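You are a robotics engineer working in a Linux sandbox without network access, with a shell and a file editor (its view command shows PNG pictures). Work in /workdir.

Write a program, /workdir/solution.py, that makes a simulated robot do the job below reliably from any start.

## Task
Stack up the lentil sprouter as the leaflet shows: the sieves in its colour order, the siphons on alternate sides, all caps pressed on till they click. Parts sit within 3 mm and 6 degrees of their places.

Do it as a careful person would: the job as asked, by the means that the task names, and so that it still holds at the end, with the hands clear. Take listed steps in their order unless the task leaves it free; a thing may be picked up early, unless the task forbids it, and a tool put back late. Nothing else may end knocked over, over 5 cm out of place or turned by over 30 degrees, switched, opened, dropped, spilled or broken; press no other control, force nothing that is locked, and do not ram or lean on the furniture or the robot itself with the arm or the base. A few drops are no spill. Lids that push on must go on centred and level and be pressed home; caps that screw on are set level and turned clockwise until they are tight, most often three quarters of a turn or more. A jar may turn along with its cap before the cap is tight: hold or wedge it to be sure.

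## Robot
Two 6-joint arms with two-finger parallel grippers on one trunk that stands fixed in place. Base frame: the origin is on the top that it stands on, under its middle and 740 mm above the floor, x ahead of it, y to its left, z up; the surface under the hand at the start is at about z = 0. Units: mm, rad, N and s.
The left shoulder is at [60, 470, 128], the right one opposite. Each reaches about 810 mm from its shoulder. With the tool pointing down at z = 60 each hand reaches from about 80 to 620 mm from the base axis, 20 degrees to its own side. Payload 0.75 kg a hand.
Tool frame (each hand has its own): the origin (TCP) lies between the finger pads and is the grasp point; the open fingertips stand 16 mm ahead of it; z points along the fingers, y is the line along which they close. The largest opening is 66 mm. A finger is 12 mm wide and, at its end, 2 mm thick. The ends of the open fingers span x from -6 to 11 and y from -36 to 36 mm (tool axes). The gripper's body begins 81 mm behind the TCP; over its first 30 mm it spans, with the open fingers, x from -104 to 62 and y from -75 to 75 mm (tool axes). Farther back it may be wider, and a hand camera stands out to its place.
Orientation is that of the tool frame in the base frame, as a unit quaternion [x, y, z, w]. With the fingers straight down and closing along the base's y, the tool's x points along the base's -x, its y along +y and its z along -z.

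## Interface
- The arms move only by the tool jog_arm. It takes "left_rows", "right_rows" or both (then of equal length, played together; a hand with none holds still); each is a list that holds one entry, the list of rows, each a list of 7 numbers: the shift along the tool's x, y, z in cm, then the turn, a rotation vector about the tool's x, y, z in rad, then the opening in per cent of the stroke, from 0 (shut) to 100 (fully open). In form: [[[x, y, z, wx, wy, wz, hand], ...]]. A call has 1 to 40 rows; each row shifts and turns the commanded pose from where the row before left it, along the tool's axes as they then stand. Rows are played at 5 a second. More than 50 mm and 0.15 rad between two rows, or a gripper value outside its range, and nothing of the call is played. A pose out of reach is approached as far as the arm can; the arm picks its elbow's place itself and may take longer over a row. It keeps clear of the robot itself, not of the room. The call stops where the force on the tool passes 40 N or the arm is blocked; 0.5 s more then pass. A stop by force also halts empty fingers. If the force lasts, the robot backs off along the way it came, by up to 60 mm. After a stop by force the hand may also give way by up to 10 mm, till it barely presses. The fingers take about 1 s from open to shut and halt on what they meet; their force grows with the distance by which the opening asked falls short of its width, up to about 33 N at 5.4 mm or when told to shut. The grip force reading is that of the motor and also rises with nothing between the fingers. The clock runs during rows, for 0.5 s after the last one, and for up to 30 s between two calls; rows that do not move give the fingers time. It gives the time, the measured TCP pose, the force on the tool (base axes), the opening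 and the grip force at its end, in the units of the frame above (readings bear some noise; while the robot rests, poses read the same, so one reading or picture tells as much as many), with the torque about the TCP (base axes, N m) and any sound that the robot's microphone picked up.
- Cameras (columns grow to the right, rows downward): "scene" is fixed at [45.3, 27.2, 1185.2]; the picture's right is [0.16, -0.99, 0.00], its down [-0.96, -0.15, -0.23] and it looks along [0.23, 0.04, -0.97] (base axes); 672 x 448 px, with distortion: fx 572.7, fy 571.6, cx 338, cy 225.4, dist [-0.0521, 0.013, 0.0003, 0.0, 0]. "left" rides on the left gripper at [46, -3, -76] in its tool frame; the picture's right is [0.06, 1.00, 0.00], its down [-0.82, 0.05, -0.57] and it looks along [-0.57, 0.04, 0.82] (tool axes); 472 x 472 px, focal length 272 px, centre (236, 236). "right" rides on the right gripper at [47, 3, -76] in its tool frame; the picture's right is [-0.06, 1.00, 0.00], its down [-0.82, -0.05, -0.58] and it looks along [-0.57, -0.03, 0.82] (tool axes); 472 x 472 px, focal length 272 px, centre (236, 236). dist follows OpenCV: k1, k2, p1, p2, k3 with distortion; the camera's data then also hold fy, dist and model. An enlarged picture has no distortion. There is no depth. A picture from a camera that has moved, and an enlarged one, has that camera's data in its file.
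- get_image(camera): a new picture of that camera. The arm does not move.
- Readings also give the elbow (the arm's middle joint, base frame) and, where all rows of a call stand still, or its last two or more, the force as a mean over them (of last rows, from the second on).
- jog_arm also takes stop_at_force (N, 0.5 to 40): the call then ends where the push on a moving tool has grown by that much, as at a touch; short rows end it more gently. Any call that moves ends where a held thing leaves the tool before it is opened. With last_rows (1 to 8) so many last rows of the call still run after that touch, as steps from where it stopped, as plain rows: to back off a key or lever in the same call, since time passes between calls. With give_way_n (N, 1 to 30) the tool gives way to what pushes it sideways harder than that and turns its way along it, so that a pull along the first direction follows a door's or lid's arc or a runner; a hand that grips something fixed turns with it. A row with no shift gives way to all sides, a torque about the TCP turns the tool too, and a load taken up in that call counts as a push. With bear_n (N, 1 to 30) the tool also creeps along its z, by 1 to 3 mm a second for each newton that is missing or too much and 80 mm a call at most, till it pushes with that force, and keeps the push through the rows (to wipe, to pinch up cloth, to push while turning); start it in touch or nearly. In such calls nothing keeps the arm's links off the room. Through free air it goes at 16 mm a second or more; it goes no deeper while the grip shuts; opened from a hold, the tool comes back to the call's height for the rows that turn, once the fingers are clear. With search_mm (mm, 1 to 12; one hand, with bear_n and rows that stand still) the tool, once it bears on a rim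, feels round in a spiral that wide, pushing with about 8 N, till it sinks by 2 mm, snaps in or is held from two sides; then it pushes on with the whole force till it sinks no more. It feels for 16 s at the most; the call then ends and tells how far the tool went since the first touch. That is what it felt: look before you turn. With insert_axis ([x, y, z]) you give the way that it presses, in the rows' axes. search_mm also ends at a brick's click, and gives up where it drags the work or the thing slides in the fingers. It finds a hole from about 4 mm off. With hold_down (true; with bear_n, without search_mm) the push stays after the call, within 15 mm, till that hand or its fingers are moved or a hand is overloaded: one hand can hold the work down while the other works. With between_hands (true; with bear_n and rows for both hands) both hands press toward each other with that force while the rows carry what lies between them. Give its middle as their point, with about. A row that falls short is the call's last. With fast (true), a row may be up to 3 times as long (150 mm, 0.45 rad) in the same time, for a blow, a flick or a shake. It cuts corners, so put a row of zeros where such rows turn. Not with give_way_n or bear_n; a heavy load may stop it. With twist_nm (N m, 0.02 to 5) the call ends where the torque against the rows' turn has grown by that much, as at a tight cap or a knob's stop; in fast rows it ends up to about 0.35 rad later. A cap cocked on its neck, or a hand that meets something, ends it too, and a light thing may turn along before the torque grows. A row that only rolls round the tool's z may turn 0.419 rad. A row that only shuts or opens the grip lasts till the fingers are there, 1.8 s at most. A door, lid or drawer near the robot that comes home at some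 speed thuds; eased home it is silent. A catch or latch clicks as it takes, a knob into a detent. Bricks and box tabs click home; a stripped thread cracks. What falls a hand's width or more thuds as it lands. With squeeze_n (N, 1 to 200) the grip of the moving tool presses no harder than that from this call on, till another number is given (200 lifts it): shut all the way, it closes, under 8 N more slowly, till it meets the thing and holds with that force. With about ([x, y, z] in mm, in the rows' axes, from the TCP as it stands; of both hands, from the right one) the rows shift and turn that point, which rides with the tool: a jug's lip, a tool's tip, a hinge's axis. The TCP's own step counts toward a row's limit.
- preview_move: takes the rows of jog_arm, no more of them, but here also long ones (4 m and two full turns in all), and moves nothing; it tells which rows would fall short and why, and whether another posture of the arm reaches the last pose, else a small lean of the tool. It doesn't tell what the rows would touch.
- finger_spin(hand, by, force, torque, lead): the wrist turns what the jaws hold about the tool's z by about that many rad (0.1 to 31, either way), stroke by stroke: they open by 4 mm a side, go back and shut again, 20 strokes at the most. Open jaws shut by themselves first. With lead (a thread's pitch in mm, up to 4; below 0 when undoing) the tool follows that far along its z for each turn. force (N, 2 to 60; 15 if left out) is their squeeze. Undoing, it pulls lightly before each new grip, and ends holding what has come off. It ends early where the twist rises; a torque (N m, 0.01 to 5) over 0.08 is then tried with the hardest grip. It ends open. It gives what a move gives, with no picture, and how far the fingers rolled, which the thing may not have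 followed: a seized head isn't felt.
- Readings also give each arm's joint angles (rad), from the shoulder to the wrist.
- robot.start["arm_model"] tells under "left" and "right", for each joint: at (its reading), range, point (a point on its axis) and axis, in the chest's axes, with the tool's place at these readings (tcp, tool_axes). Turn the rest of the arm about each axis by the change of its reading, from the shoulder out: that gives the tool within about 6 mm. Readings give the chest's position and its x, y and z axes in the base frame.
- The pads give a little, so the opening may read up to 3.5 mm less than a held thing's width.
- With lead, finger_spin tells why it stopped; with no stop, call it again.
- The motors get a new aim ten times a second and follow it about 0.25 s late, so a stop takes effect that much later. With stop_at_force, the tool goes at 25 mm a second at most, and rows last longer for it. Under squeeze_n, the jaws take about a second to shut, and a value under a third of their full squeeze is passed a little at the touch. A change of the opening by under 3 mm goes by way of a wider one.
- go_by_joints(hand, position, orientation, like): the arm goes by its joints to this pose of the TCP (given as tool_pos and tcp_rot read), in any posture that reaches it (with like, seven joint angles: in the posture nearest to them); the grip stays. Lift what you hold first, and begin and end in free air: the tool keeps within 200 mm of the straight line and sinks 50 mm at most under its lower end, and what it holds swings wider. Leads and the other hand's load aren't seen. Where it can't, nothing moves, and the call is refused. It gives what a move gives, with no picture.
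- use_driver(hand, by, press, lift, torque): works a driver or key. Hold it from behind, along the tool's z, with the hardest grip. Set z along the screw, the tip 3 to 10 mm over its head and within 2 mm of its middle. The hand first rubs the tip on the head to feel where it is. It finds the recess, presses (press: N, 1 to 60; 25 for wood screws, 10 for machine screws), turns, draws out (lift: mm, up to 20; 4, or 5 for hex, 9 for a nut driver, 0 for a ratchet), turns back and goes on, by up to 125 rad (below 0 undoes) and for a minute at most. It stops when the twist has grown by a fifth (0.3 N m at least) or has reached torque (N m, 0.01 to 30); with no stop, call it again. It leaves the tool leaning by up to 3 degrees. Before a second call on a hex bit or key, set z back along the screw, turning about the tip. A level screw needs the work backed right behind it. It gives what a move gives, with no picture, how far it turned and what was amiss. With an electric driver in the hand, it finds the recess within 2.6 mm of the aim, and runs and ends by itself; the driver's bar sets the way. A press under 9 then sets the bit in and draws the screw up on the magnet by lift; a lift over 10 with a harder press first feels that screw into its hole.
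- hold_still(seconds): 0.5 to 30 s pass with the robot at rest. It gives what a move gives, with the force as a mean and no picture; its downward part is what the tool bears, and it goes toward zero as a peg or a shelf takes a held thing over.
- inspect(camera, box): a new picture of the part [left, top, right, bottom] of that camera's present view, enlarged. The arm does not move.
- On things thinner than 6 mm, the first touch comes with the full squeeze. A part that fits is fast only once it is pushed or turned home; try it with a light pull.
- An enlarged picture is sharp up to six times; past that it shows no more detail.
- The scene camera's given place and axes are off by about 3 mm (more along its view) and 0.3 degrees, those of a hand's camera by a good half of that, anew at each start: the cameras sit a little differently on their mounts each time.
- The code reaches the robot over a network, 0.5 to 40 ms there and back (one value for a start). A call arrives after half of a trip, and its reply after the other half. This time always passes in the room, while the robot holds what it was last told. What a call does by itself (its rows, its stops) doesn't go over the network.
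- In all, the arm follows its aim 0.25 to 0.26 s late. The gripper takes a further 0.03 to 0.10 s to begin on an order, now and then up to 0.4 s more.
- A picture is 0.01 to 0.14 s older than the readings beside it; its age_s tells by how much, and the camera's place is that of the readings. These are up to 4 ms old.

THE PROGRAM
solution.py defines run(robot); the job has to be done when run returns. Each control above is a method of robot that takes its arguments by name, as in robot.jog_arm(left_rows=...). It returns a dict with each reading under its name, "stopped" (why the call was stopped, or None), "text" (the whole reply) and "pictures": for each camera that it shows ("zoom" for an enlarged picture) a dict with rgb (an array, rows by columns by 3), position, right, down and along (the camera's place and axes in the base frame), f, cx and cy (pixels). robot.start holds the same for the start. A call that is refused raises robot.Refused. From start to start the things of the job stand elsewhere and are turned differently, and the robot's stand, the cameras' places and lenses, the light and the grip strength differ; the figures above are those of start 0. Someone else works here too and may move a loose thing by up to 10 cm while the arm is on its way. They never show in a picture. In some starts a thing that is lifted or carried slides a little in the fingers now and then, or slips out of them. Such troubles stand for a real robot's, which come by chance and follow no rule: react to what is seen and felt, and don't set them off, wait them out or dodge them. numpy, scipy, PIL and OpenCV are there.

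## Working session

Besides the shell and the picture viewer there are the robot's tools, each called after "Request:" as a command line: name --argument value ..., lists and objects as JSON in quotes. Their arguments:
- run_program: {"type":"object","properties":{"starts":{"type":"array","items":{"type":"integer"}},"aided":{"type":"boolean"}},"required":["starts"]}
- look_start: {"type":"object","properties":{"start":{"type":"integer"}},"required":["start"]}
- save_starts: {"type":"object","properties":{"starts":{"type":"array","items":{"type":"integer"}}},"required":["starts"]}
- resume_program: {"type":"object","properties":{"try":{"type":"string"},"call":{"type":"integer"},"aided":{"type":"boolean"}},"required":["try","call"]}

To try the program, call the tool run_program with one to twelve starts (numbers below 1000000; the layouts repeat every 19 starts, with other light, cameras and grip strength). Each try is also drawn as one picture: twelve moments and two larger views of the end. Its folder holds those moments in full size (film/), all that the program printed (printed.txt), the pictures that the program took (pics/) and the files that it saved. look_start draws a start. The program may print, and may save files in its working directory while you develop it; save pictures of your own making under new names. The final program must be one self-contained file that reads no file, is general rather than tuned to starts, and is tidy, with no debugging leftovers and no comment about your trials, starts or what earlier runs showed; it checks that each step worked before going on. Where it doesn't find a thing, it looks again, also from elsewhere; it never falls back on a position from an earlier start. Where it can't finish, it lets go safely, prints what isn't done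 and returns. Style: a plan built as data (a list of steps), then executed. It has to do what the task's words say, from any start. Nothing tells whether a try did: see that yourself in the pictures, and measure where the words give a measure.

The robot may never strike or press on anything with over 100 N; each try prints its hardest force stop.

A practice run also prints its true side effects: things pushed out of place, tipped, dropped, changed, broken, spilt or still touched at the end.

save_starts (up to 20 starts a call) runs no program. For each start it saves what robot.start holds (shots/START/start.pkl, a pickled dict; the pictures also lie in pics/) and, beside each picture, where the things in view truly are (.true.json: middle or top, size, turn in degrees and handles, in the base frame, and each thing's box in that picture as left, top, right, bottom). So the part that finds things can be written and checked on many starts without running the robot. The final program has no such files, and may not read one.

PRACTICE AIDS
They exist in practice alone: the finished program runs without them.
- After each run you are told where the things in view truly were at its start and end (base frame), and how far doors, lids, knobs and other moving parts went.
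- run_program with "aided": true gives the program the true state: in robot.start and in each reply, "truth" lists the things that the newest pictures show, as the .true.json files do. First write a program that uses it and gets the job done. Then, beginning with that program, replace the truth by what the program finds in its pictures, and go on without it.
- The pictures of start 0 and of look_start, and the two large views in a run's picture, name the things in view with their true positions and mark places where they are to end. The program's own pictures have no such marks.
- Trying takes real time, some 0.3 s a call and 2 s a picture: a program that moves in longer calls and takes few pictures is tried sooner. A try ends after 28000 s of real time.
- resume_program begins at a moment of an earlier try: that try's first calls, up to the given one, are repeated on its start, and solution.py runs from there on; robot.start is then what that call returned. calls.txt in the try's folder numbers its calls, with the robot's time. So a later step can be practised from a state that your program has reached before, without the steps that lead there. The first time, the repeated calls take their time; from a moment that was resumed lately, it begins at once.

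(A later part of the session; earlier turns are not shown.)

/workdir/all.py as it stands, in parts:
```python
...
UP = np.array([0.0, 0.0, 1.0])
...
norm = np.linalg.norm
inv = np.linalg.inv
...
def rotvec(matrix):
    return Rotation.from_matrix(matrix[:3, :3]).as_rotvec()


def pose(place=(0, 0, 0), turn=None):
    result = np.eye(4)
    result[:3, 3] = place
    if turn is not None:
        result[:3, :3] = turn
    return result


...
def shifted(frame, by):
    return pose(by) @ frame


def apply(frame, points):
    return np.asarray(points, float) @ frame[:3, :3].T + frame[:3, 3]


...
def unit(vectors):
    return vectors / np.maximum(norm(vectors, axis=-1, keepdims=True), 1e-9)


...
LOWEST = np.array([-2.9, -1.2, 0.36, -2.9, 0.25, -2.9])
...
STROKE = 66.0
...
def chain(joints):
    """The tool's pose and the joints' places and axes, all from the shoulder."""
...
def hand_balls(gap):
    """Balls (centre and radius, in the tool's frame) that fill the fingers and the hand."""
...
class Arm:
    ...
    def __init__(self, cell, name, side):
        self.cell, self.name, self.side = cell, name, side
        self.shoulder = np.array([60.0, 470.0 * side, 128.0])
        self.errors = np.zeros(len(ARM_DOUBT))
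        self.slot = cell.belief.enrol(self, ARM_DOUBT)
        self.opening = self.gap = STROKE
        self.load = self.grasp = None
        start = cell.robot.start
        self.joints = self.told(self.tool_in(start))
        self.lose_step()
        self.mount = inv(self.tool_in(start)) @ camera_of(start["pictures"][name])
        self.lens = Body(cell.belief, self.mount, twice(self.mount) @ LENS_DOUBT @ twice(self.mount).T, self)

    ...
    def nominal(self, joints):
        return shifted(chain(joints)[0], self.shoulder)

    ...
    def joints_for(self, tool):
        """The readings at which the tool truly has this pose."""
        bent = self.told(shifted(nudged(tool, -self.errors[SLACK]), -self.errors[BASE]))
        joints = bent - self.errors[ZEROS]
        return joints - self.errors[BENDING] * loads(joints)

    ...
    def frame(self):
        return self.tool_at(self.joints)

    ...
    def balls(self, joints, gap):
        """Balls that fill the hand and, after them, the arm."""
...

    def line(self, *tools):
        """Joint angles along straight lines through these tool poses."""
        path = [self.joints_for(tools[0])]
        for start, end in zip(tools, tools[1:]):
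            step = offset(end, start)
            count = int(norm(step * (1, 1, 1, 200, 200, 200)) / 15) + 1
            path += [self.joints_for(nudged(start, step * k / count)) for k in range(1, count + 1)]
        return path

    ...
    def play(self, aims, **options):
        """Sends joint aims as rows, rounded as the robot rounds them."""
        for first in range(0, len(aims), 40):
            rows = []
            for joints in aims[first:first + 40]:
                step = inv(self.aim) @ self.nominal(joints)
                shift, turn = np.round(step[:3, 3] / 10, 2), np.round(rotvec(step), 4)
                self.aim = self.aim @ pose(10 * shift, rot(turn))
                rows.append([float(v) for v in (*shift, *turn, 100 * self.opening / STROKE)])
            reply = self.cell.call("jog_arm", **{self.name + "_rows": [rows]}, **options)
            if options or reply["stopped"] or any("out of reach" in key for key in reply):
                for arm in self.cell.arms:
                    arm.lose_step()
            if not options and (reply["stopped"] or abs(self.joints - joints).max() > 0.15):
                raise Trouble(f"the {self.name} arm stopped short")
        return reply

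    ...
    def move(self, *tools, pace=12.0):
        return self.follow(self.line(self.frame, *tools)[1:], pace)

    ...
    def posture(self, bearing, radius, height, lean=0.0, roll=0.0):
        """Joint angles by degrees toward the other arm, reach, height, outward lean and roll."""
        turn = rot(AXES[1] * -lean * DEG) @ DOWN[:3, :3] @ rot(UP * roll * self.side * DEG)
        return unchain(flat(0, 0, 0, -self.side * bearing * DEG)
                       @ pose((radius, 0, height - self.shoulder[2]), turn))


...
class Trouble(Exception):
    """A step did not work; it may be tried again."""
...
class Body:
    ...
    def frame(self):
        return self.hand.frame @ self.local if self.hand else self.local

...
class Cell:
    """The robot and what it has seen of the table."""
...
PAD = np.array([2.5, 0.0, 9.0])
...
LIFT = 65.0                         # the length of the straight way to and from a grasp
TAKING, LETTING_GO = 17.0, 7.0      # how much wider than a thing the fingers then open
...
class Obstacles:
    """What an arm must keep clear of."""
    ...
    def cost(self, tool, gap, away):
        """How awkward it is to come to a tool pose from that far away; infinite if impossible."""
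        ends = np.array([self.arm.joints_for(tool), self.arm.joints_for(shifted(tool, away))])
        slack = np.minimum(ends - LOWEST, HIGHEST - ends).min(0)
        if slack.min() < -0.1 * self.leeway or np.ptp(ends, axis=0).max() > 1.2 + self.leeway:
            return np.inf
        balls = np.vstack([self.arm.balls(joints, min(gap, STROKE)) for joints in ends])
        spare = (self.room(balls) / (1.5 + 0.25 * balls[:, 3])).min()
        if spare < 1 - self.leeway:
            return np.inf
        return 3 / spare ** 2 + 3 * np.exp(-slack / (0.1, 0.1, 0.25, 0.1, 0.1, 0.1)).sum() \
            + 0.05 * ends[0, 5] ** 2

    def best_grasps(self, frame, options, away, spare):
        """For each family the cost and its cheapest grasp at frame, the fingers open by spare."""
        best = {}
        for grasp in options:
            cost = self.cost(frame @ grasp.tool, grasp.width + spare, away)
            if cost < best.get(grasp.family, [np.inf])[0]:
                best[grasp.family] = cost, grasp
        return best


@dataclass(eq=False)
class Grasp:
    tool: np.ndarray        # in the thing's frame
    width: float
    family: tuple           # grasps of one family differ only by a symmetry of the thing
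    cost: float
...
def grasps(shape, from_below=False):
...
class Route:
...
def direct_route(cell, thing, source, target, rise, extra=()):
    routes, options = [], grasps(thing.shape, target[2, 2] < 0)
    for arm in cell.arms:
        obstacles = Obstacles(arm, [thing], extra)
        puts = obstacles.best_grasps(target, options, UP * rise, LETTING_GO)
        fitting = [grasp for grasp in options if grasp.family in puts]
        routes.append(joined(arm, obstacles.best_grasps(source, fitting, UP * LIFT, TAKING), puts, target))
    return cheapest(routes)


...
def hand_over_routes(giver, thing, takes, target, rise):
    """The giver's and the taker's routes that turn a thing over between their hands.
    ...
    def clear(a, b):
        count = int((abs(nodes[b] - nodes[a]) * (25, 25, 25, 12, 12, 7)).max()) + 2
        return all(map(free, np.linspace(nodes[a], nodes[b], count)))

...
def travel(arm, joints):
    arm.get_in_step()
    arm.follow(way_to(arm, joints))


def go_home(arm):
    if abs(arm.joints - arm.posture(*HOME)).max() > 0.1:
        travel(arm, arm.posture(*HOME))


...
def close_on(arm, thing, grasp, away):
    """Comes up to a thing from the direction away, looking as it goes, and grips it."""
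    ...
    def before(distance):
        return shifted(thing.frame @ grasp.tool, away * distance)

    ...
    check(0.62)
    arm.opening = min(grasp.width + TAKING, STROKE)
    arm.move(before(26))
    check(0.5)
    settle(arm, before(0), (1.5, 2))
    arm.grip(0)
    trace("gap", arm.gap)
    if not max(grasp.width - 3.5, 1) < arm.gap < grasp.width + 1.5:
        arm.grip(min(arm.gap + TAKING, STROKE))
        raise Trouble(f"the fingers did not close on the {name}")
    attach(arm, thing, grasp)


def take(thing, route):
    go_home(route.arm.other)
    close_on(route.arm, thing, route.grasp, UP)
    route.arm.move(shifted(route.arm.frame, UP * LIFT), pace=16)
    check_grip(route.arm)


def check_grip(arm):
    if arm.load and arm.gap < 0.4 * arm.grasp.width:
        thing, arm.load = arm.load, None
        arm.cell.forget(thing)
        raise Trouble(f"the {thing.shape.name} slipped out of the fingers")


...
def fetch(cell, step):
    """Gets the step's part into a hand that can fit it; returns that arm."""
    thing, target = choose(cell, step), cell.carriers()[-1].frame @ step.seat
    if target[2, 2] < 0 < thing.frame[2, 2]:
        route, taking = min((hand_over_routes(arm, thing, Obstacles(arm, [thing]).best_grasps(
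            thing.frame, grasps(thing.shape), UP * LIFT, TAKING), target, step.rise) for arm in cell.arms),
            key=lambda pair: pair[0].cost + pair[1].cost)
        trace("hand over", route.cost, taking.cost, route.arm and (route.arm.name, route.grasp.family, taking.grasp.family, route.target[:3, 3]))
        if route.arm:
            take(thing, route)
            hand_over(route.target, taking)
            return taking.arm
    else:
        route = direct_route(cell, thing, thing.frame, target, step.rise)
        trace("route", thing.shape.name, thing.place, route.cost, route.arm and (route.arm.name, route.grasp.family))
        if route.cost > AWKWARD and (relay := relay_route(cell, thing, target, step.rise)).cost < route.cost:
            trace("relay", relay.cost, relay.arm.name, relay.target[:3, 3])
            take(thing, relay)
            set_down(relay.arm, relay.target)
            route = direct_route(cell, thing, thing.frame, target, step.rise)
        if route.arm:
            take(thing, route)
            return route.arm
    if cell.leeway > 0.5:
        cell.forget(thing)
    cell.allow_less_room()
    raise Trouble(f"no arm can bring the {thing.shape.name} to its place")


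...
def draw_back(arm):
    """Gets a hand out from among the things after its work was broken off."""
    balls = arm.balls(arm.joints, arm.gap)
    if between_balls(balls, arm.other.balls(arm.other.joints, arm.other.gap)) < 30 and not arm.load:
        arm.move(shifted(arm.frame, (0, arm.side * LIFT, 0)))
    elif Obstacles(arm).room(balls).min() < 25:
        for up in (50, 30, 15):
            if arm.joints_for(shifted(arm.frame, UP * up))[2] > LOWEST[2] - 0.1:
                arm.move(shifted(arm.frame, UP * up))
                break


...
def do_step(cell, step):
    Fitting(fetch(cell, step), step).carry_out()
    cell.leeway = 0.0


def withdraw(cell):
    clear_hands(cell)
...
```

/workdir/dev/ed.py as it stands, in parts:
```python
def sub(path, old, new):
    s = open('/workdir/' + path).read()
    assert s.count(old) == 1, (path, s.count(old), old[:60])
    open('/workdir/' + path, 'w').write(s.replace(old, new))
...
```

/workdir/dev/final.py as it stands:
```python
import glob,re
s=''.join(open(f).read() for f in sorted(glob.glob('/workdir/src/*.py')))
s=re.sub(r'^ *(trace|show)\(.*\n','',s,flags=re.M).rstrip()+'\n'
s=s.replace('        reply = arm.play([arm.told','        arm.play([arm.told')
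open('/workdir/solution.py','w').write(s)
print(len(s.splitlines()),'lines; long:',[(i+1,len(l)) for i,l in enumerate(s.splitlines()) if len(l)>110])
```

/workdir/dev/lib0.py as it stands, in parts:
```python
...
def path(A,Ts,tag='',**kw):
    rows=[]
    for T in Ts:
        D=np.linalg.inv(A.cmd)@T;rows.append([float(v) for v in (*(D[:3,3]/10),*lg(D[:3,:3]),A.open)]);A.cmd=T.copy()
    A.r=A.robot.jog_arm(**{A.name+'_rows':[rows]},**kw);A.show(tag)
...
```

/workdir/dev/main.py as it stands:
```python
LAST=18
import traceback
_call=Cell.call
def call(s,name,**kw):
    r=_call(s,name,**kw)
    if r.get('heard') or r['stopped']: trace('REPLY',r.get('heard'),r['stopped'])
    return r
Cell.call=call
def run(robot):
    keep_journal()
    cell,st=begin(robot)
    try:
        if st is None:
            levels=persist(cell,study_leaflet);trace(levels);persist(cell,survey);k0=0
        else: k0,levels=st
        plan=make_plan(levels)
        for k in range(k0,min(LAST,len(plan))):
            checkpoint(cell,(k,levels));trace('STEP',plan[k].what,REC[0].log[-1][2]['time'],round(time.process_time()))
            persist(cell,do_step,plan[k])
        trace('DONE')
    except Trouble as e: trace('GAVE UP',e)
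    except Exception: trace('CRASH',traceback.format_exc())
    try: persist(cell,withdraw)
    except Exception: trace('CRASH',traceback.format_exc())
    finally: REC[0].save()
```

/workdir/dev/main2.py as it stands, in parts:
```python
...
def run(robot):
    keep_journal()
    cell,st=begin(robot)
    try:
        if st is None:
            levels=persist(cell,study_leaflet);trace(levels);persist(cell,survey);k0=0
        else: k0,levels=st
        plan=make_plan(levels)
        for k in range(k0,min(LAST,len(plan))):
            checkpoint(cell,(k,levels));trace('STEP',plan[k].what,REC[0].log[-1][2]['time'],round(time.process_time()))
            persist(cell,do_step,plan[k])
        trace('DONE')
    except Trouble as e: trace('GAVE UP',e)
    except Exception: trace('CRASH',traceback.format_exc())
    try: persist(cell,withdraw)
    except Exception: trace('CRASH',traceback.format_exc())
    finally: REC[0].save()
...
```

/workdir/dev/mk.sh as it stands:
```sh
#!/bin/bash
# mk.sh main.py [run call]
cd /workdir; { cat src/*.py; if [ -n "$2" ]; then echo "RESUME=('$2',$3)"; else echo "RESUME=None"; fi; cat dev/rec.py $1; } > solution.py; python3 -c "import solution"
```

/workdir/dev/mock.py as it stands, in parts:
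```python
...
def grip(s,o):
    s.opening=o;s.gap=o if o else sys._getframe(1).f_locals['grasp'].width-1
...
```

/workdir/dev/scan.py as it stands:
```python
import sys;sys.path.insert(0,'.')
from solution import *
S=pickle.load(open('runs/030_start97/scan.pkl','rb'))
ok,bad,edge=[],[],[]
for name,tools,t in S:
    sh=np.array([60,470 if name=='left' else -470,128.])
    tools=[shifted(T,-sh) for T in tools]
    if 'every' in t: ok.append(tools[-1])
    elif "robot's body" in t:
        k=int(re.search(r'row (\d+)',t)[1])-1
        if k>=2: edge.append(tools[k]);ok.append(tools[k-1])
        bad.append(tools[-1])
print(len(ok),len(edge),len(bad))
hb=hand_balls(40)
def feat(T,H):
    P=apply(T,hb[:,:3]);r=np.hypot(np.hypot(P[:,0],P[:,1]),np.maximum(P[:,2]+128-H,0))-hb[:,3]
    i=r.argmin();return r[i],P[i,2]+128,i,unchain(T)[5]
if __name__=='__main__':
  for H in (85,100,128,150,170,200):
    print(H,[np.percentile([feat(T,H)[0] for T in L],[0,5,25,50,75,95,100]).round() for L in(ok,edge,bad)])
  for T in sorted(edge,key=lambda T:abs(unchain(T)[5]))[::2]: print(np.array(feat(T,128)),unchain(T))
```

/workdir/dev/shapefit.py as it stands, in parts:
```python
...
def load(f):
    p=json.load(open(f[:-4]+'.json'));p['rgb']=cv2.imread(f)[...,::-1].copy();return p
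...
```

```bash
cd /workdir && cat > dev/x4.py <<'E'
def run(robot):
    cell=Cell(robot);go_home(cell.arms[1]);go_home(cell.arms[0])
    out=[];arm=cell.arms[0]
    for gap in (30,40,55):
      arm.grip(gap)
      for roll in (0,30,60,90,160):
        travel(arm,arm.posture(54,260,150,-20,roll))
        for h in (0,15,40,70):
          L=[]
          for lean in (0,-8,-16,-24,-32,-40,-48,-56):
            R=list(range(180,100,-3))
            tools=[arm.aim]+[arm.nominal(arm.posture(54,r,h,lean,roll))@pose(-PAD) for r in R]
            rows=[]
            for a,b in zip(tools,tools[1:]):
                st=inv(a)@b;rows.append([*map(float,st[:3,3]/10),*map(float,rotvec(st)),gap/.66])
            t=robot.preview_move(left_rows=[rows])['text']
            out.append((gap,tools[1:],t))
            m=re.search(r'row (\d+)',t);L.append('%4d%s'%(R[int(m[1])-1]+3,' ' if 'body' in t else 'j') if m else '  ok ')
          print(gap,roll,h,*L)
    pickle.dump(out,open('scan.pkl','wb'))
E
bash dev/mk.sh dev/x4.py; cat > /tmp/a.py <<'E'
import pickle,numpy as np,glob,json
for r in('019_start40','022_start59','018_start2'):
    L=pickle.load(open(f'runs/{r}/log.pkl','rb'))
    P=[(np.hypot(x['left_tool_pos'][0]-60,x['left_tool_pos'][1]-470).round(),x['left_tool_pos'],x['left_joint angles'],x['left_finger_gap']) for n,k,x in L if n=='jog_arm']
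    print(r)
    for p in P:
        if p[0]<160: print(p)
E
python3 /tmp/a.py; ls shots | head -50
```

```text
019_start40
(np.float64(130.0), [134.5, 363.8, 86.3], [1.0, -0.337, 0.0, 2.477, -0.024, 1.415, -0.082], 55.5)
(np.float64(130.0), [134.2, 362.9, 47.9], [1.005, -0.229, 0.0, 2.543, -0.028, 1.243, -0.075], 38.7)
(np.float64(129.0), [134.4, 364.3, 19.9], [1.002, -0.136, 0.0, 2.585, -0.031, 1.108, -0.073], 38.7)
(np.float64(129.0), [134.4, 364.2, 19.5], [1.002, -0.136, 0.0, 2.587, -0.031, 1.105, -0.073], 21.0)
(np.float64(129.0), [133.6, 364.5, 84.4], [1.002, -0.33, 0.0, 2.482, -0.026, 1.41, -0.08], 21.0)
022_start59
(np.float64(130.0), [134.5, 363.8, 84.6], [1.005, -0.206, 0.0, 2.423, -0.03, 1.489, -0.07], 56.2)
(np.float64(132.0), [135.7, 361.8, 45.2], [1.007, -0.096, 0.0, 2.478, -0.031, 1.316, -0.072], 38.1)
(np.float64(132.0), [135.2, 361.4, 19.5], [1.011, -0.01, 0.0, 2.506, -0.031, 1.203, -0.065], 38.1)
(np.float64(132.0), [134.5, 361.4, 19.1], [1.018, -0.009, 0.0, 2.506, -0.033, 1.201, -0.056], 21.1)
(np.float64(130.0), [134.5, 363.4, 83.6], [1.007, -0.201, 0.0, 2.423, -0.031, 1.485, -0.066], 21.1)
018_start2
0
1
10
11
12
13
14
15
16
17
18
19
2
20
21
22
23
24
25
26
27
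28
29
3
30
31
32
33
34
35
36
37
4
5
6
7
8
9
```

Request:
run_program --starts '[97]' --aided true

```text
start 97: the program ran to its end; ended at 67 s after 502 calls; force stops 0; side effects: none; picture: runs/031_start97/film.png
truly, at the start (base frame, mm): drip pan middle [393.0, -1.0, 20.0], turned -90.0 degrees; sprouting tray middle [123.0, -83.0, 20.0], turned 76.0 degrees; green seed sieve middle [442.0, 249.0, 9.0], turned -83.0 degrees; sprouting tray middle [185.0, -263.0, 20.0], turned -50.0 degrees; orange seed sieve middle [320.0, 172.0, 9.0], turned -95.0 degrees; sprouting tray middle [414.0, -179.0, 20.0], turned -84.0 degrees; blue seed sieve middle [147.0, 240.0, 9.0], turned 1.0 degrees; sprouting tray middle [426.0, -343.0, 20.0], turned -112.0 degrees; yellow seed sieve middle [474.0, 141.0, 9.0], turned -91.0 degrees; sprouting tray middle [578.0, -276.0, 20.0], turned -75.0 degrees; purple seed sieve middle [326.0, 299.0, 9.0], turned -94.0 degrees; sprouter lid middle [522.0, -439.0, 15.0], turned 59.0 degrees; watering funnel middle [229.0, -10.0, 21.0], turned -71.0 degrees; siphon cap middle [310.0, -134.0, 9.0], turned -52.0 degrees; siphon cap middle [331.0, -101.0, 9.0], turned 162.0 degrees; siphon cap middle [261.0, -138.0, 9.0], turned 136.0 degrees
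truly, at the end (base frame, mm): drip pan middle [393.0, -1.0, 20.0], turned -90.0 degrees; sprouting tray middle [123.0, -83.0, 20.0], turned 76.0 degrees; green seed sieve middle [442.0, 249.0, 9.0], turned -83.0 degrees; sprouting tray middle [185.0, -263.0, 20.0], turned -50.0 degrees; orange seed sieve middle [320.0, 172.0, 9.0], turned -95.0 degrees; sprouting tray middle [414.0, -179.0, 20.0], turned -84.0 degrees; sprouting tray middle [426.0, -343.0, 20.0], turned -112.0 degrees; yellow seed sieve middle [474.0, 141.0, 9.0], turned -91.0 degrees; sprouting tray middle [578.0, -276.0, 20.0], turned -75.0 degrees; purple seed sieve middle [326.0, 299.0, 9.0], turned -94.0 degrees; sprouter lid middle [522.0, -439.0, 15.0], turned 59.0 degrees; watering funnel middle [229.0, -10.0, 21.0], turned -71.0 degrees; siphon cap middle [310.0, -134.0, 9.0], turned -52.0 degrees; siphon cap middle [331.0, -101.0, 9.0], turned 162.0 degrees; siphon cap middle [261.0, -138.0, 9.0], turned 136.0 degrees; siphon cap middle [285.0, 436.0, 9.0], turned -141.0 degrees
0 160 0  168   144   135   126   123   117   114   108 
30 160 15  153   144   135   129   123   123   120   117 
30 160 40  147   138   132   129   129   129   126   126 
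30 160 70  132   129   129   129   129   129   126   126 
40 0 0  165   129   120   111   108    ok    ok    ok 
40 0 15  138   129   120   117   114   111   108   108 
40 0 40  129   123   123   123   123   123   123   123 
40 0 70  123   123   123   123   123   123   123   123 
40 30 0  162   138   129   120   114   111   105    ok 
40 30 15  144   138   129   120   120   117   114   117 
40 30 40  135   129   126   126   126   126   123   123 
40 30 70  129   126   126   126   126   126   123   123 
40 60 0  174   156   147   138   132   123   120   117 
40 60 15  165   156   144   135   132   129   126   126 
40 60 40  156   147   138   135   135   132   132   129 
40 60 70  141   138   135   135   135   132   132   129 
40 90 0  183   153   144   135   132   129   123   120 
40 90 15  162   153   144   135   135   132   132   129 
40 90 40  159   150   141   135   135   135   135   132 
40 90 70  144   141   138   135   135   135   132   132 
40 160 0  168   147   135   129   123   120   114   111 
40 160 15  156   147   135   129   126   123   120   120 
40 160 40  147   138   132   129   129   129   129   126 
40 160 70  132   132   129   129   129   129   129   126 
55 0 0  165   129   120   111   105    ok    ok    ok 
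55 0 15  135   129   120   114   111   111   108   105 
55 0 40  129   120   123   120   123   123   123   123 
55 0 70  123   120   120   120   123   123   123   123 
55 30 0  162   138   129   120   114   111   105   105 
55 30 15  144   135   129   123   120   120   117   117 
55 30 40  135   129   126   126   126   126   123   123 
55 30 70  129   126   126   126   126   126   123   123 
55 60 0  174   162   153   141   135   129   126   123 
55 60 15  171   162   150   138   135   132   135   132 
55 60 40  162   153   144   138   138   135   135   132 
55 60 70  147   141   138   138   138   135   129   123 
55 90 0  183   159   153   141   138   135   132   129 
55 90 15  168   159   153   141   141   138   138   138 
55 90 40  165   156   150   144   141   141   138   138 
55 90 70  153   150   144   144   141   138   108   105 
55 160 0  168   147   135   129   123   120   117   111 
55 160 15  156   147   135   129   126   123   123   123 
55 160 40  147   141   135   129   129   129   129   129 
55 160 70  135   132   129   129   129   129   129   129
```

```bash
cd /workdir && cat > dev/scan2.py <<'E'
from scan import *
from scipy.optimize import least_squares
D=[(40,T) for T in edge]
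for gap,tools,t in pickle.load(open('runs/031_start97/scan.pkl','rb')):
    if 'body' in t:
        k=int(re.search(r'row (\d+)',t)[1])-1
        if k>0: D.append((gap,shifted((tools[k]+tools[k-1])/2,(-60,-470,-128))))
print(len(D))
def P_(n): return np.array([apply(T,hand_balls(g)[n,:3]) for g,T in D]),hand_balls(40)[n,3]
for name,n in (('all',slice(None)),('fingers',slice(0,24)),('tips',[0,1,12,13]),('f+',slice(0,32))):
  P,R=P_(n)
  def dist(p):
    a=np.hypot(P[...,0],P[...,1])-p[0];b=abs(P[...,2]+128-p[1])-abs(p[3])
    return (np.hypot(np.maximum(a,0),np.maximum(b,0))+np.minimum(np.maximum(a,b),0)-R*p[4]).min(1)-p[2]
  for p0 in([100,50,15,10,1],[50,55,60,1,1],[0,55,115,1,1]):
    r=least_squares(dist,p0,loss='cauchy',f_scale=2);p=r.x
    print(name,round(r.cost),p,np.percentile(dist(p),[0,1,5,25,50,75,95,99,100]).round())
E
python3 dev/scan2.py
cat > /tmp/a.py <<'E'
import json,glob,numpy as np
for s in range(19):
    seen={}
    for f in glob.glob(f'shots/{s}/pics/*.true.json')+glob.glob(f'shots/{s+19}/pics/*.true.json'):
        d=json.load(open(f));d=d if isinstance(d,list) else d.get('things',d)
        for t in d:
            c=t.get('centre') or t.get('middle')
            if c:
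                r=min(np.hypot(c[0]-60,abs(c[1])-470),999)
                if r<200: seen[t['name']]=round(r)
    print(s,seen)
E
python3 /tmp/a.py
```

```text
588 198 233
664
all 1620 [136.57  55.   -21.88  44.81   0.68] [-14. -10.  -7.  -2.   0.   3.  10.  14.  16.]
all 1620 [141.01  55.29 -26.49  49.62   0.69] [-13. -10.  -7.  -2.   0.   3.  10.  14.  16.]
all 1620 [134.5   55.29 -19.97  43.09   0.69] [-13. -10.  -7.  -2.   0.   3.  10.  14.  16.]
fingers 1768 [ 389.64   58.61 -275.74  294.7     1.27] [-13.  -9.  -7.  -3.   0.   3.  12.  23.  39.]
fingers 1768 [ 5856.86    58.63 -5742.95  5761.9      1.27] [-13.  -9.  -7.  -3.   0.   3.  12.  23.  39.]
fingers 1769 [ 18969.78     58.57 -18855.73  18874.53      1.26] [-13.  -9.  -7.  -3.   0.   3.  11.  23.  39.]
tips 2600 [  7403.86     41.16  14136.09   7325.35 -23804.68] [-16. -13.  -9.  -3.   1.   6.  28.  43.  53.]
tips 2600 [ 290.64   41.16  483.42  212.13 -731.47] [-16. -13.  -9.  -3.   1.   6.  28.  43.  53.]
tips 2600 [  464.68    41.16  1602.48  -386.17 -2168.24] [-16. -13.  -9.  -3.   1.   6.  28.  43.  53.]
f+ 1632 [ 1318.8     54.95 -1204.08  1226.99     0.68] [-14. -10.  -7.  -2.   0.   3.  11.  15.  39.]
f+ 1632 [ 360.05   54.95 -245.33  268.25    0.68] [-14. -10.  -7.  -2.   0.   3.  11.  15.  39.]
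f+ 2430 [  3.24  57.61 110.57  -0.     0.77] [-34. -31. -24.  -4.  -0.   3.  12.  15.  40.]
0 {}
1 {}
2 {}
3 {'siphon cap': 189}
4 {'purple seed sieve': 159}
5 {}
6 {}
7 {}
8 {'blue seed sieve': 189}
9 {}
10 {'purple seed sieve': 163}
11 {}
12 {}
13 {}
14 {}
15 {}
16 {}
17 {'purple seed sieve': 191}
18 {'green seed sieve': 199, 'siphon cap': 192}
```

```bash
cd /workdir && cat dev/ed.py; cat > /tmp/e.py <<'E'
import sys;sys.path.insert(0,'dev')
from ed import *
sub('d_arm',"""        self.load = self.grasp = None
""","""        self.load = self.grasp = None
        self.balked = []        # postures that came to nothing in the present step
""")
sub('d_arm',"""    def line(self, *tools):""",'''    def off_own_foot(self, joints, gap):
        """How far the hand is outside the zone round the arm's foot that the robot will not enter."""
        hand = hand_balls(round(gap))
        return (norm(apply(chain(joints)[0], hand[:, :3]) + UP * 71, axis=1) - 0.75 * hand[:, 3]).min() - 114

    def way_up(self, place):
        """The direction in which the hand leaves a place: up and, near the arm's foot, outward."""
        outward = (place - self.shoulder) * (1, 1, 0)
        return UP + unit(outward) * np.clip((175 - norm(outward)) / 70, 0, 0.7)

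    def line(self, *tools):''')
sub('d_arm',"""                raise Trouble(f"the {self.name} arm stopped short")""","""                self.balked.append(joints)
                raise Trouble(f"the {self.name} arm stopped short")""")
sub('g_plan',"""        ends = np.array([self.arm.joints_for(tool), self.arm.joints_for(shifted(tool, away))])
""","""        arm, gap = self.arm, min(gap, STROKE)
        ends = np.array([arm.joints_for(tool), arm.joints_for(shifted(tool, away))])
""")
sub('g_plan',"self.arm.balls(joints, min(gap, STROKE)) for","arm.balls(joints, gap) for")
sub('g_plan',"""        return 3 / spare ** 2 + 3 * np.exp(-slack / (0.1, 0.1, 0.25, 0.1, 0.1, 0.1)).sum() \\
            + 0.05 * ends[0, 5] ** 2
""","""        drawbacks = np.exp([*-slack / (0.1, 0.1, 0.25, 0.1, 0.1, 0.1),
                            1 - arm.off_own_foot(ends[0], gap) / 6,
                            *[-(norm(ends - joints, axis=1).min() / 0.35) ** 2 for joints in arm.balked]])
        return 3 / spare ** 2 + 3 * drawbacks.sum() + 0.05 * ends[0, 5] ** 2
""")
sub('g_plan',"""        return best


@dataclass(eq=False)
class Grasp""","""        return best

    def takes(self, frame, options):
        return self.best_grasps(frame, options, self.arm.way_up(frame[:3, 3]) * LIFT, TAKING)


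@dataclass(eq=False)
class Grasp""")
sub('g_plan',"obstacles.best_grasps(source, fitting, UP * LIFT, TAKING)","obstacles.takes(source, fitting)")
sub('h_skills',"""        route, taking = min((hand_over_routes(arm, thing, Obstacles(arm, [thing]).best_grasps(
            thing.frame, grasps(thing.shape), UP * LIFT, TAKING), target, step.rise) for arm in cell.arms),
            key=lambda pair: pair[0].cost + pair[1].cost)
""","""        takes = {arm: Obstacles(arm, [thing]).takes(thing.frame, grasps(thing.shape)) for arm in cell.arms}
        route, taking = min((hand_over_routes(arm, thing, takes[arm], target, step.rise) for arm in takes),
                            key=lambda pair: pair[0].cost + pair[1].cost)
""")
sub('h_skills',"""    go_home(route.arm.other)
    close_on(route.arm, thing, route.grasp, UP)
    route.arm.move(shifted(route.arm.frame, UP * LIFT), pace=16)
    check_grip(route.arm)
""","""    arm, away = route.arm, route.arm.way_up(thing.place)
    go_home(arm.other)
    close_on(arm, thing, route.grasp, away)
    arm.move(shifted(arm.frame, away * LIFT), pace=16)
    check_grip(arm)
""")
sub('h_skills',"""        arm.grip(min(arm.gap + TAKING, STROKE))
""","""        arm.balked.append(arm.joints_for(before(0)))
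        arm.grip(min(arm.gap + TAKING, STROKE))
""")
sub('i_job',"""        for up in (50, 30, 15):
            if arm.joints_for(shifted(arm.frame, UP * up))[2] > LOWEST[2] - 0.1:
                arm.move(shifted(arm.frame, UP * up))
""","""        for away in np.outer((50, 30, 15), arm.way_up(arm.frame[:3, 3])):
            if arm.joints_for(shifted(arm.frame, away))[2] > LOWEST[2] - 0.1:
                arm.move(shifted(arm.frame, away))
""")
sub('i_job',"""    cell.leeway = 0.0
""","""    cell.leeway = 0.0
    for arm in cell.arms:
        arm.balked.clear()
""")
E
python3 /tmp/e.py; sed 's/        else: k0,levels=st/        else:\n            k0,levels=st\n            for a in cell.arms: a.balked=[]/' dev/main.py > dev/main2.py; bash dev/mk.sh dev/main2.py 028_start97 524
```

```text
def sub(path, old, new):
    s = open('/workdir/' + path).read()
    assert s.count(old) == 1, (path, s.count(old), old[:60])
    open('/workdir/' + path, 'w').write(s.replace(old, new))
def between(path, start, end, new):
    s = open('/workdir/' + path).read()
    assert s.count(start) == 1, (path, s.count(start), start)
    i = s.index(start); j = s.index(end, i + 1) if end else len(s)
    open('/workdir/' + path, 'w').write(s[:i] + new + s[j:])Traceback (most recent call last):
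  File "/tmp/e.py", line 3, in <module>
    sub('d_arm',"""        self.load = self.grasp = None
    ~~~^^^^^^^^^^^^^^^^^^^^^^^^^^^^^^^^^^^^^^^^^^^^^^^^^
    ""","""        self.load = self.grasp = None
    ^^^^^^^^^^^^^^^^^^^^^^^^^^^^^^^^^^^^^^^^^^^^
            self.balked = []        # postures that came to nothing in the present step
            ^^^^^^^^^^^^^^^^^^^^^^^^^^^^^^^^^^^^^^^^^^^^^^^^^^^^^^^^^^^^^^^^^^^^^^^^^^^
    """)
    ^^^^
  File "/workdir/dev/ed.py", line 2, in sub
    s = open('/workdir/' + path).read()
        ~~~~^^^^^^^^^^^^^^^^^^^^
FileNotFoundError: [Errno 2] No such file or directory: '/workdir/d_arm'
```

```bash
cd /workdir && sed -i -E "s/^sub\('([a-z]_[a-z]+)'/sub('src\/\1.py'/" /tmp/e.py && python3 /tmp/e.py && bash dev/mk.sh dev/main2.py 028_start97 524
```

```text
(no output)
```

Request:
resume_program --try "028_start97" --call 524 --aided true

```text
start 97: the program ran to its end; ended at 1151 s after 51 calls; force stops 0; side effects: none; picture: runs/032_start97/film.png
truly, at the start (base frame, mm): drip pan middle [393.0, -1.0, 20.0], turned -90.0 degrees; sprouting tray middle [123.0, -83.0, 20.0], turned 76.0 degrees; green seed sieve middle [442.0, 249.0, 9.0], turned -83.0 degrees; sprouting tray middle [185.0, -263.0, 20.0], turned -50.0 degrees; orange seed sieve middle [320.0, 172.0, 9.0], turned -95.0 degrees; sprouting tray middle [414.0, -179.0, 20.0], turned -84.0 degrees; blue seed sieve middle [147.0, 240.0, 9.0], turned 1.0 degrees; sprouting tray middle [426.0, -343.0, 20.0], turned -112.0 degrees; yellow seed sieve middle [474.0, 141.0, 9.0], turned -91.0 degrees; sprouting tray middle [578.0, -276.0, 20.0], turned -75.0 degrees; purple seed sieve middle [326.0, 299.0, 9.0], turned -94.0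 degrees; sprouter lid middle [522.0, -439.0, 15.0], turned 59.0 degrees; watering funnel middle [229.0, -10.0, 21.0], turned -71.0 degrees; siphon cap middle [310.0, -134.0, 9.0], turned -52.0 degrees; siphon cap middle [331.0, -101.0, 9.0], turned 162.0 degrees; siphon cap middle [261.0, -138.0, 9.0], turned 136.0 degrees
truly, at the end (base frame, mm): drip pan middle [393.0, -1.0, 20.0], turned -90.0 degrees; sprouting tray middle [394.0, 0.0, 119.0], turned -90.0 degrees; green seed sieve middle [392.0, 17.0, 49.0], turned -90.0 degrees; sprouting tray middle [393.0, 0.0, 86.0], turned 90.0 degrees; orange seed sieve middle [392.0, -19.0, 82.0], turned -90.0 degrees; sprouting tray middle [393.0, 0.0, 53.0], turned -90.0 degrees; blue seed sieve middle [395.0, 18.0, 115.0], turned -90.0 degrees; sprouting tray middle [394.0, 1.0, 152.0], turned 90.0 degrees; sprouting tray middle [394.0, 1.0, 185.0], turned -90.0 degrees; purple seed sieve middle [395.0, 19.0, 181.0], turned 90.0 degrees; sprouter lid middle [395.0, 1.0, 213.0], turned -91.0 degrees; watering funnel middle [395.0, 37.0, 229.0], turned -99.0 degrees; siphon cap middle [393.0, -42.0, 50.0], turned -168.0 degrees; siphon cap middle [394.0, -42.0, 116.0], turned 145.0 degrees; vent cap middle [394.0, -39.0, 218.0], turned 25.0 degrees
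```

```bash
cd /workdir && cat runs/032*/trace.txt | cut -c1-150; python3 - <<'E'
import pickle,numpy as np,glob
L=pickle.load(open(glob.glob('runs/032*/log.pkl')[0],'rb'))
for n,k,x in L[:14]:
    if n=='jog_arm': print(np.hypot(x['left_tool_pos'][0]-60,x['left_tool_pos'][1]-470).round(),x['left_tool_pos'],x['left_joint angles'],x['left_finger_gap'],[k for k in x if 'reach' in k])
E
```

```text
[525] STEP vent cap 1043.2 1
[525] route vent cap [126.17 364.05   0.  ] 22.880139624784192 ('left', (0, np.float64(0.6981317007977318)))
[525] relay 7.630097698859451 left [140.   0.   0.]
[528] take H vent  1.00/1.00
[530] take H vent  1.00/1.00
[531] settle [-0.69  1.39  0.87]
[532] settle [-0.15  0.18  0.54]
[533] gap 20.5
[536] own H vent  1.00/0.64
[538] settle [-1.02  1.61 -0.23]
[543] take H vent  1.00/1.00
[545] take H vent  1.00/1.00
[546] settle [ 0.47 -2.01 -0.29]
[547] settle [0.59 1.04 2.59]
[548] settle [-0.03  1.15  1.5 ]
[549] gap 20.7
[550] lookouts [(-60, np.float64(0.7)), (30, np.float64(1.2))]
[552] base H lid 1.00/0.42
[554] own H vent  0.91/0.66
[555] look H lid 1.00/0.42 vent  0.95/0.81
[555] misfit [-0.27 -1.39 28.81  0.03  0.2   0.23] 28.8 
[558] look H lid 1.00/0.29 vent  0.82/0.95
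[558] misfit [-0.62  0.26 15.   -0.44  0.16  0.16] 15.1 
[559] settle [ 0.71 -1.46 -0.47]
[560] settle [ 0.29 -0.95 -0.46]
[560] misfit [-0.33  0.99 11.86  0.23  0.16  0.16] 11.9 
[561] misfit [-0.57 -0.47  1.61  0.58 -0.32  0.08] 1.7 
[563] own H vent  0.99/0.68
[564] touch H vent  0.87/0.91
[564] misfit [-0.57  0.03  1.42  0.71 -0.11 -0.06] 1.6 
[565] REPLY snap None
[565] press 14 snap [7.8, 4.6, 21.2]
[567] misfit [ 0.6   2.14  0.17  2.19 -0.9  -0.3 ] 0.6 
[567] lean [-0.68  0.2   0.  ] [-0.22  2.02  0.  ]
[567] misfit [ 0.6   2.14  0.17  2.19 -0.9  -0.3 ] 0.6 
[568] settle [ 0.28 -0.97 -1.02]
[569] settle [ 0.11 -1.19 -0.83]
[571] DONE
541.0 [393.7, 44.3, 286.6] [0.77, 0.386, 0.0, 0.941, 0.382, 1.401, 2.316] 66.0 []
177.0 [158.6, 322.6, 83.7] [1.009, -0.166, 0.0, 2.328, -0.024, 1.398, -0.065] 54.8 []
151.0 [145.7, 345.2, 45.5] [1.005, -0.154, 0.0, 2.478, -0.028, 1.232, -0.066] 37.8 []
132.0 [135.4, 361.5, 19.0] [1.004, -0.129, 0.0, 2.58, -0.03, 1.103, -0.066] 37.8 []
131.0 [134.9, 362.7, 19.3] [1.0, -0.127, 0.0, 2.58, -0.028, 1.107, -0.073] 37.8 []
131.0 [134.8, 362.8, 19.2] [1.0, -0.127, 0.0, 2.581, -0.028, 1.107, -0.073] 20.5 []
176.0 [158.2, 323.6, 81.3] [1.009, -0.161, 0.0, 2.335, -0.026, 1.391, -0.072] 20.5 []
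476.0 [153.4, 3.2, 82.8] [1.21, 0.515, 0.0, 1.374, 0.412, 1.354, 1.239] 20.6 []
476.0 [150.3, 2.7, 30.6] [1.215, 0.581, 0.0, 1.447, 0.431, 1.223, 1.178] 20.6 []
```

```bash
cd /workdir && python3 dev/final.py && wc -l solution.py && grep -nE "trace|show\(|truth|open\(|pickle" solution.py; python3 -m pyflakes solution.py 2>&1 | head
```

```text
2050 lines; long: []
2050 solution.py
python3.13: No module named pyflakes
```

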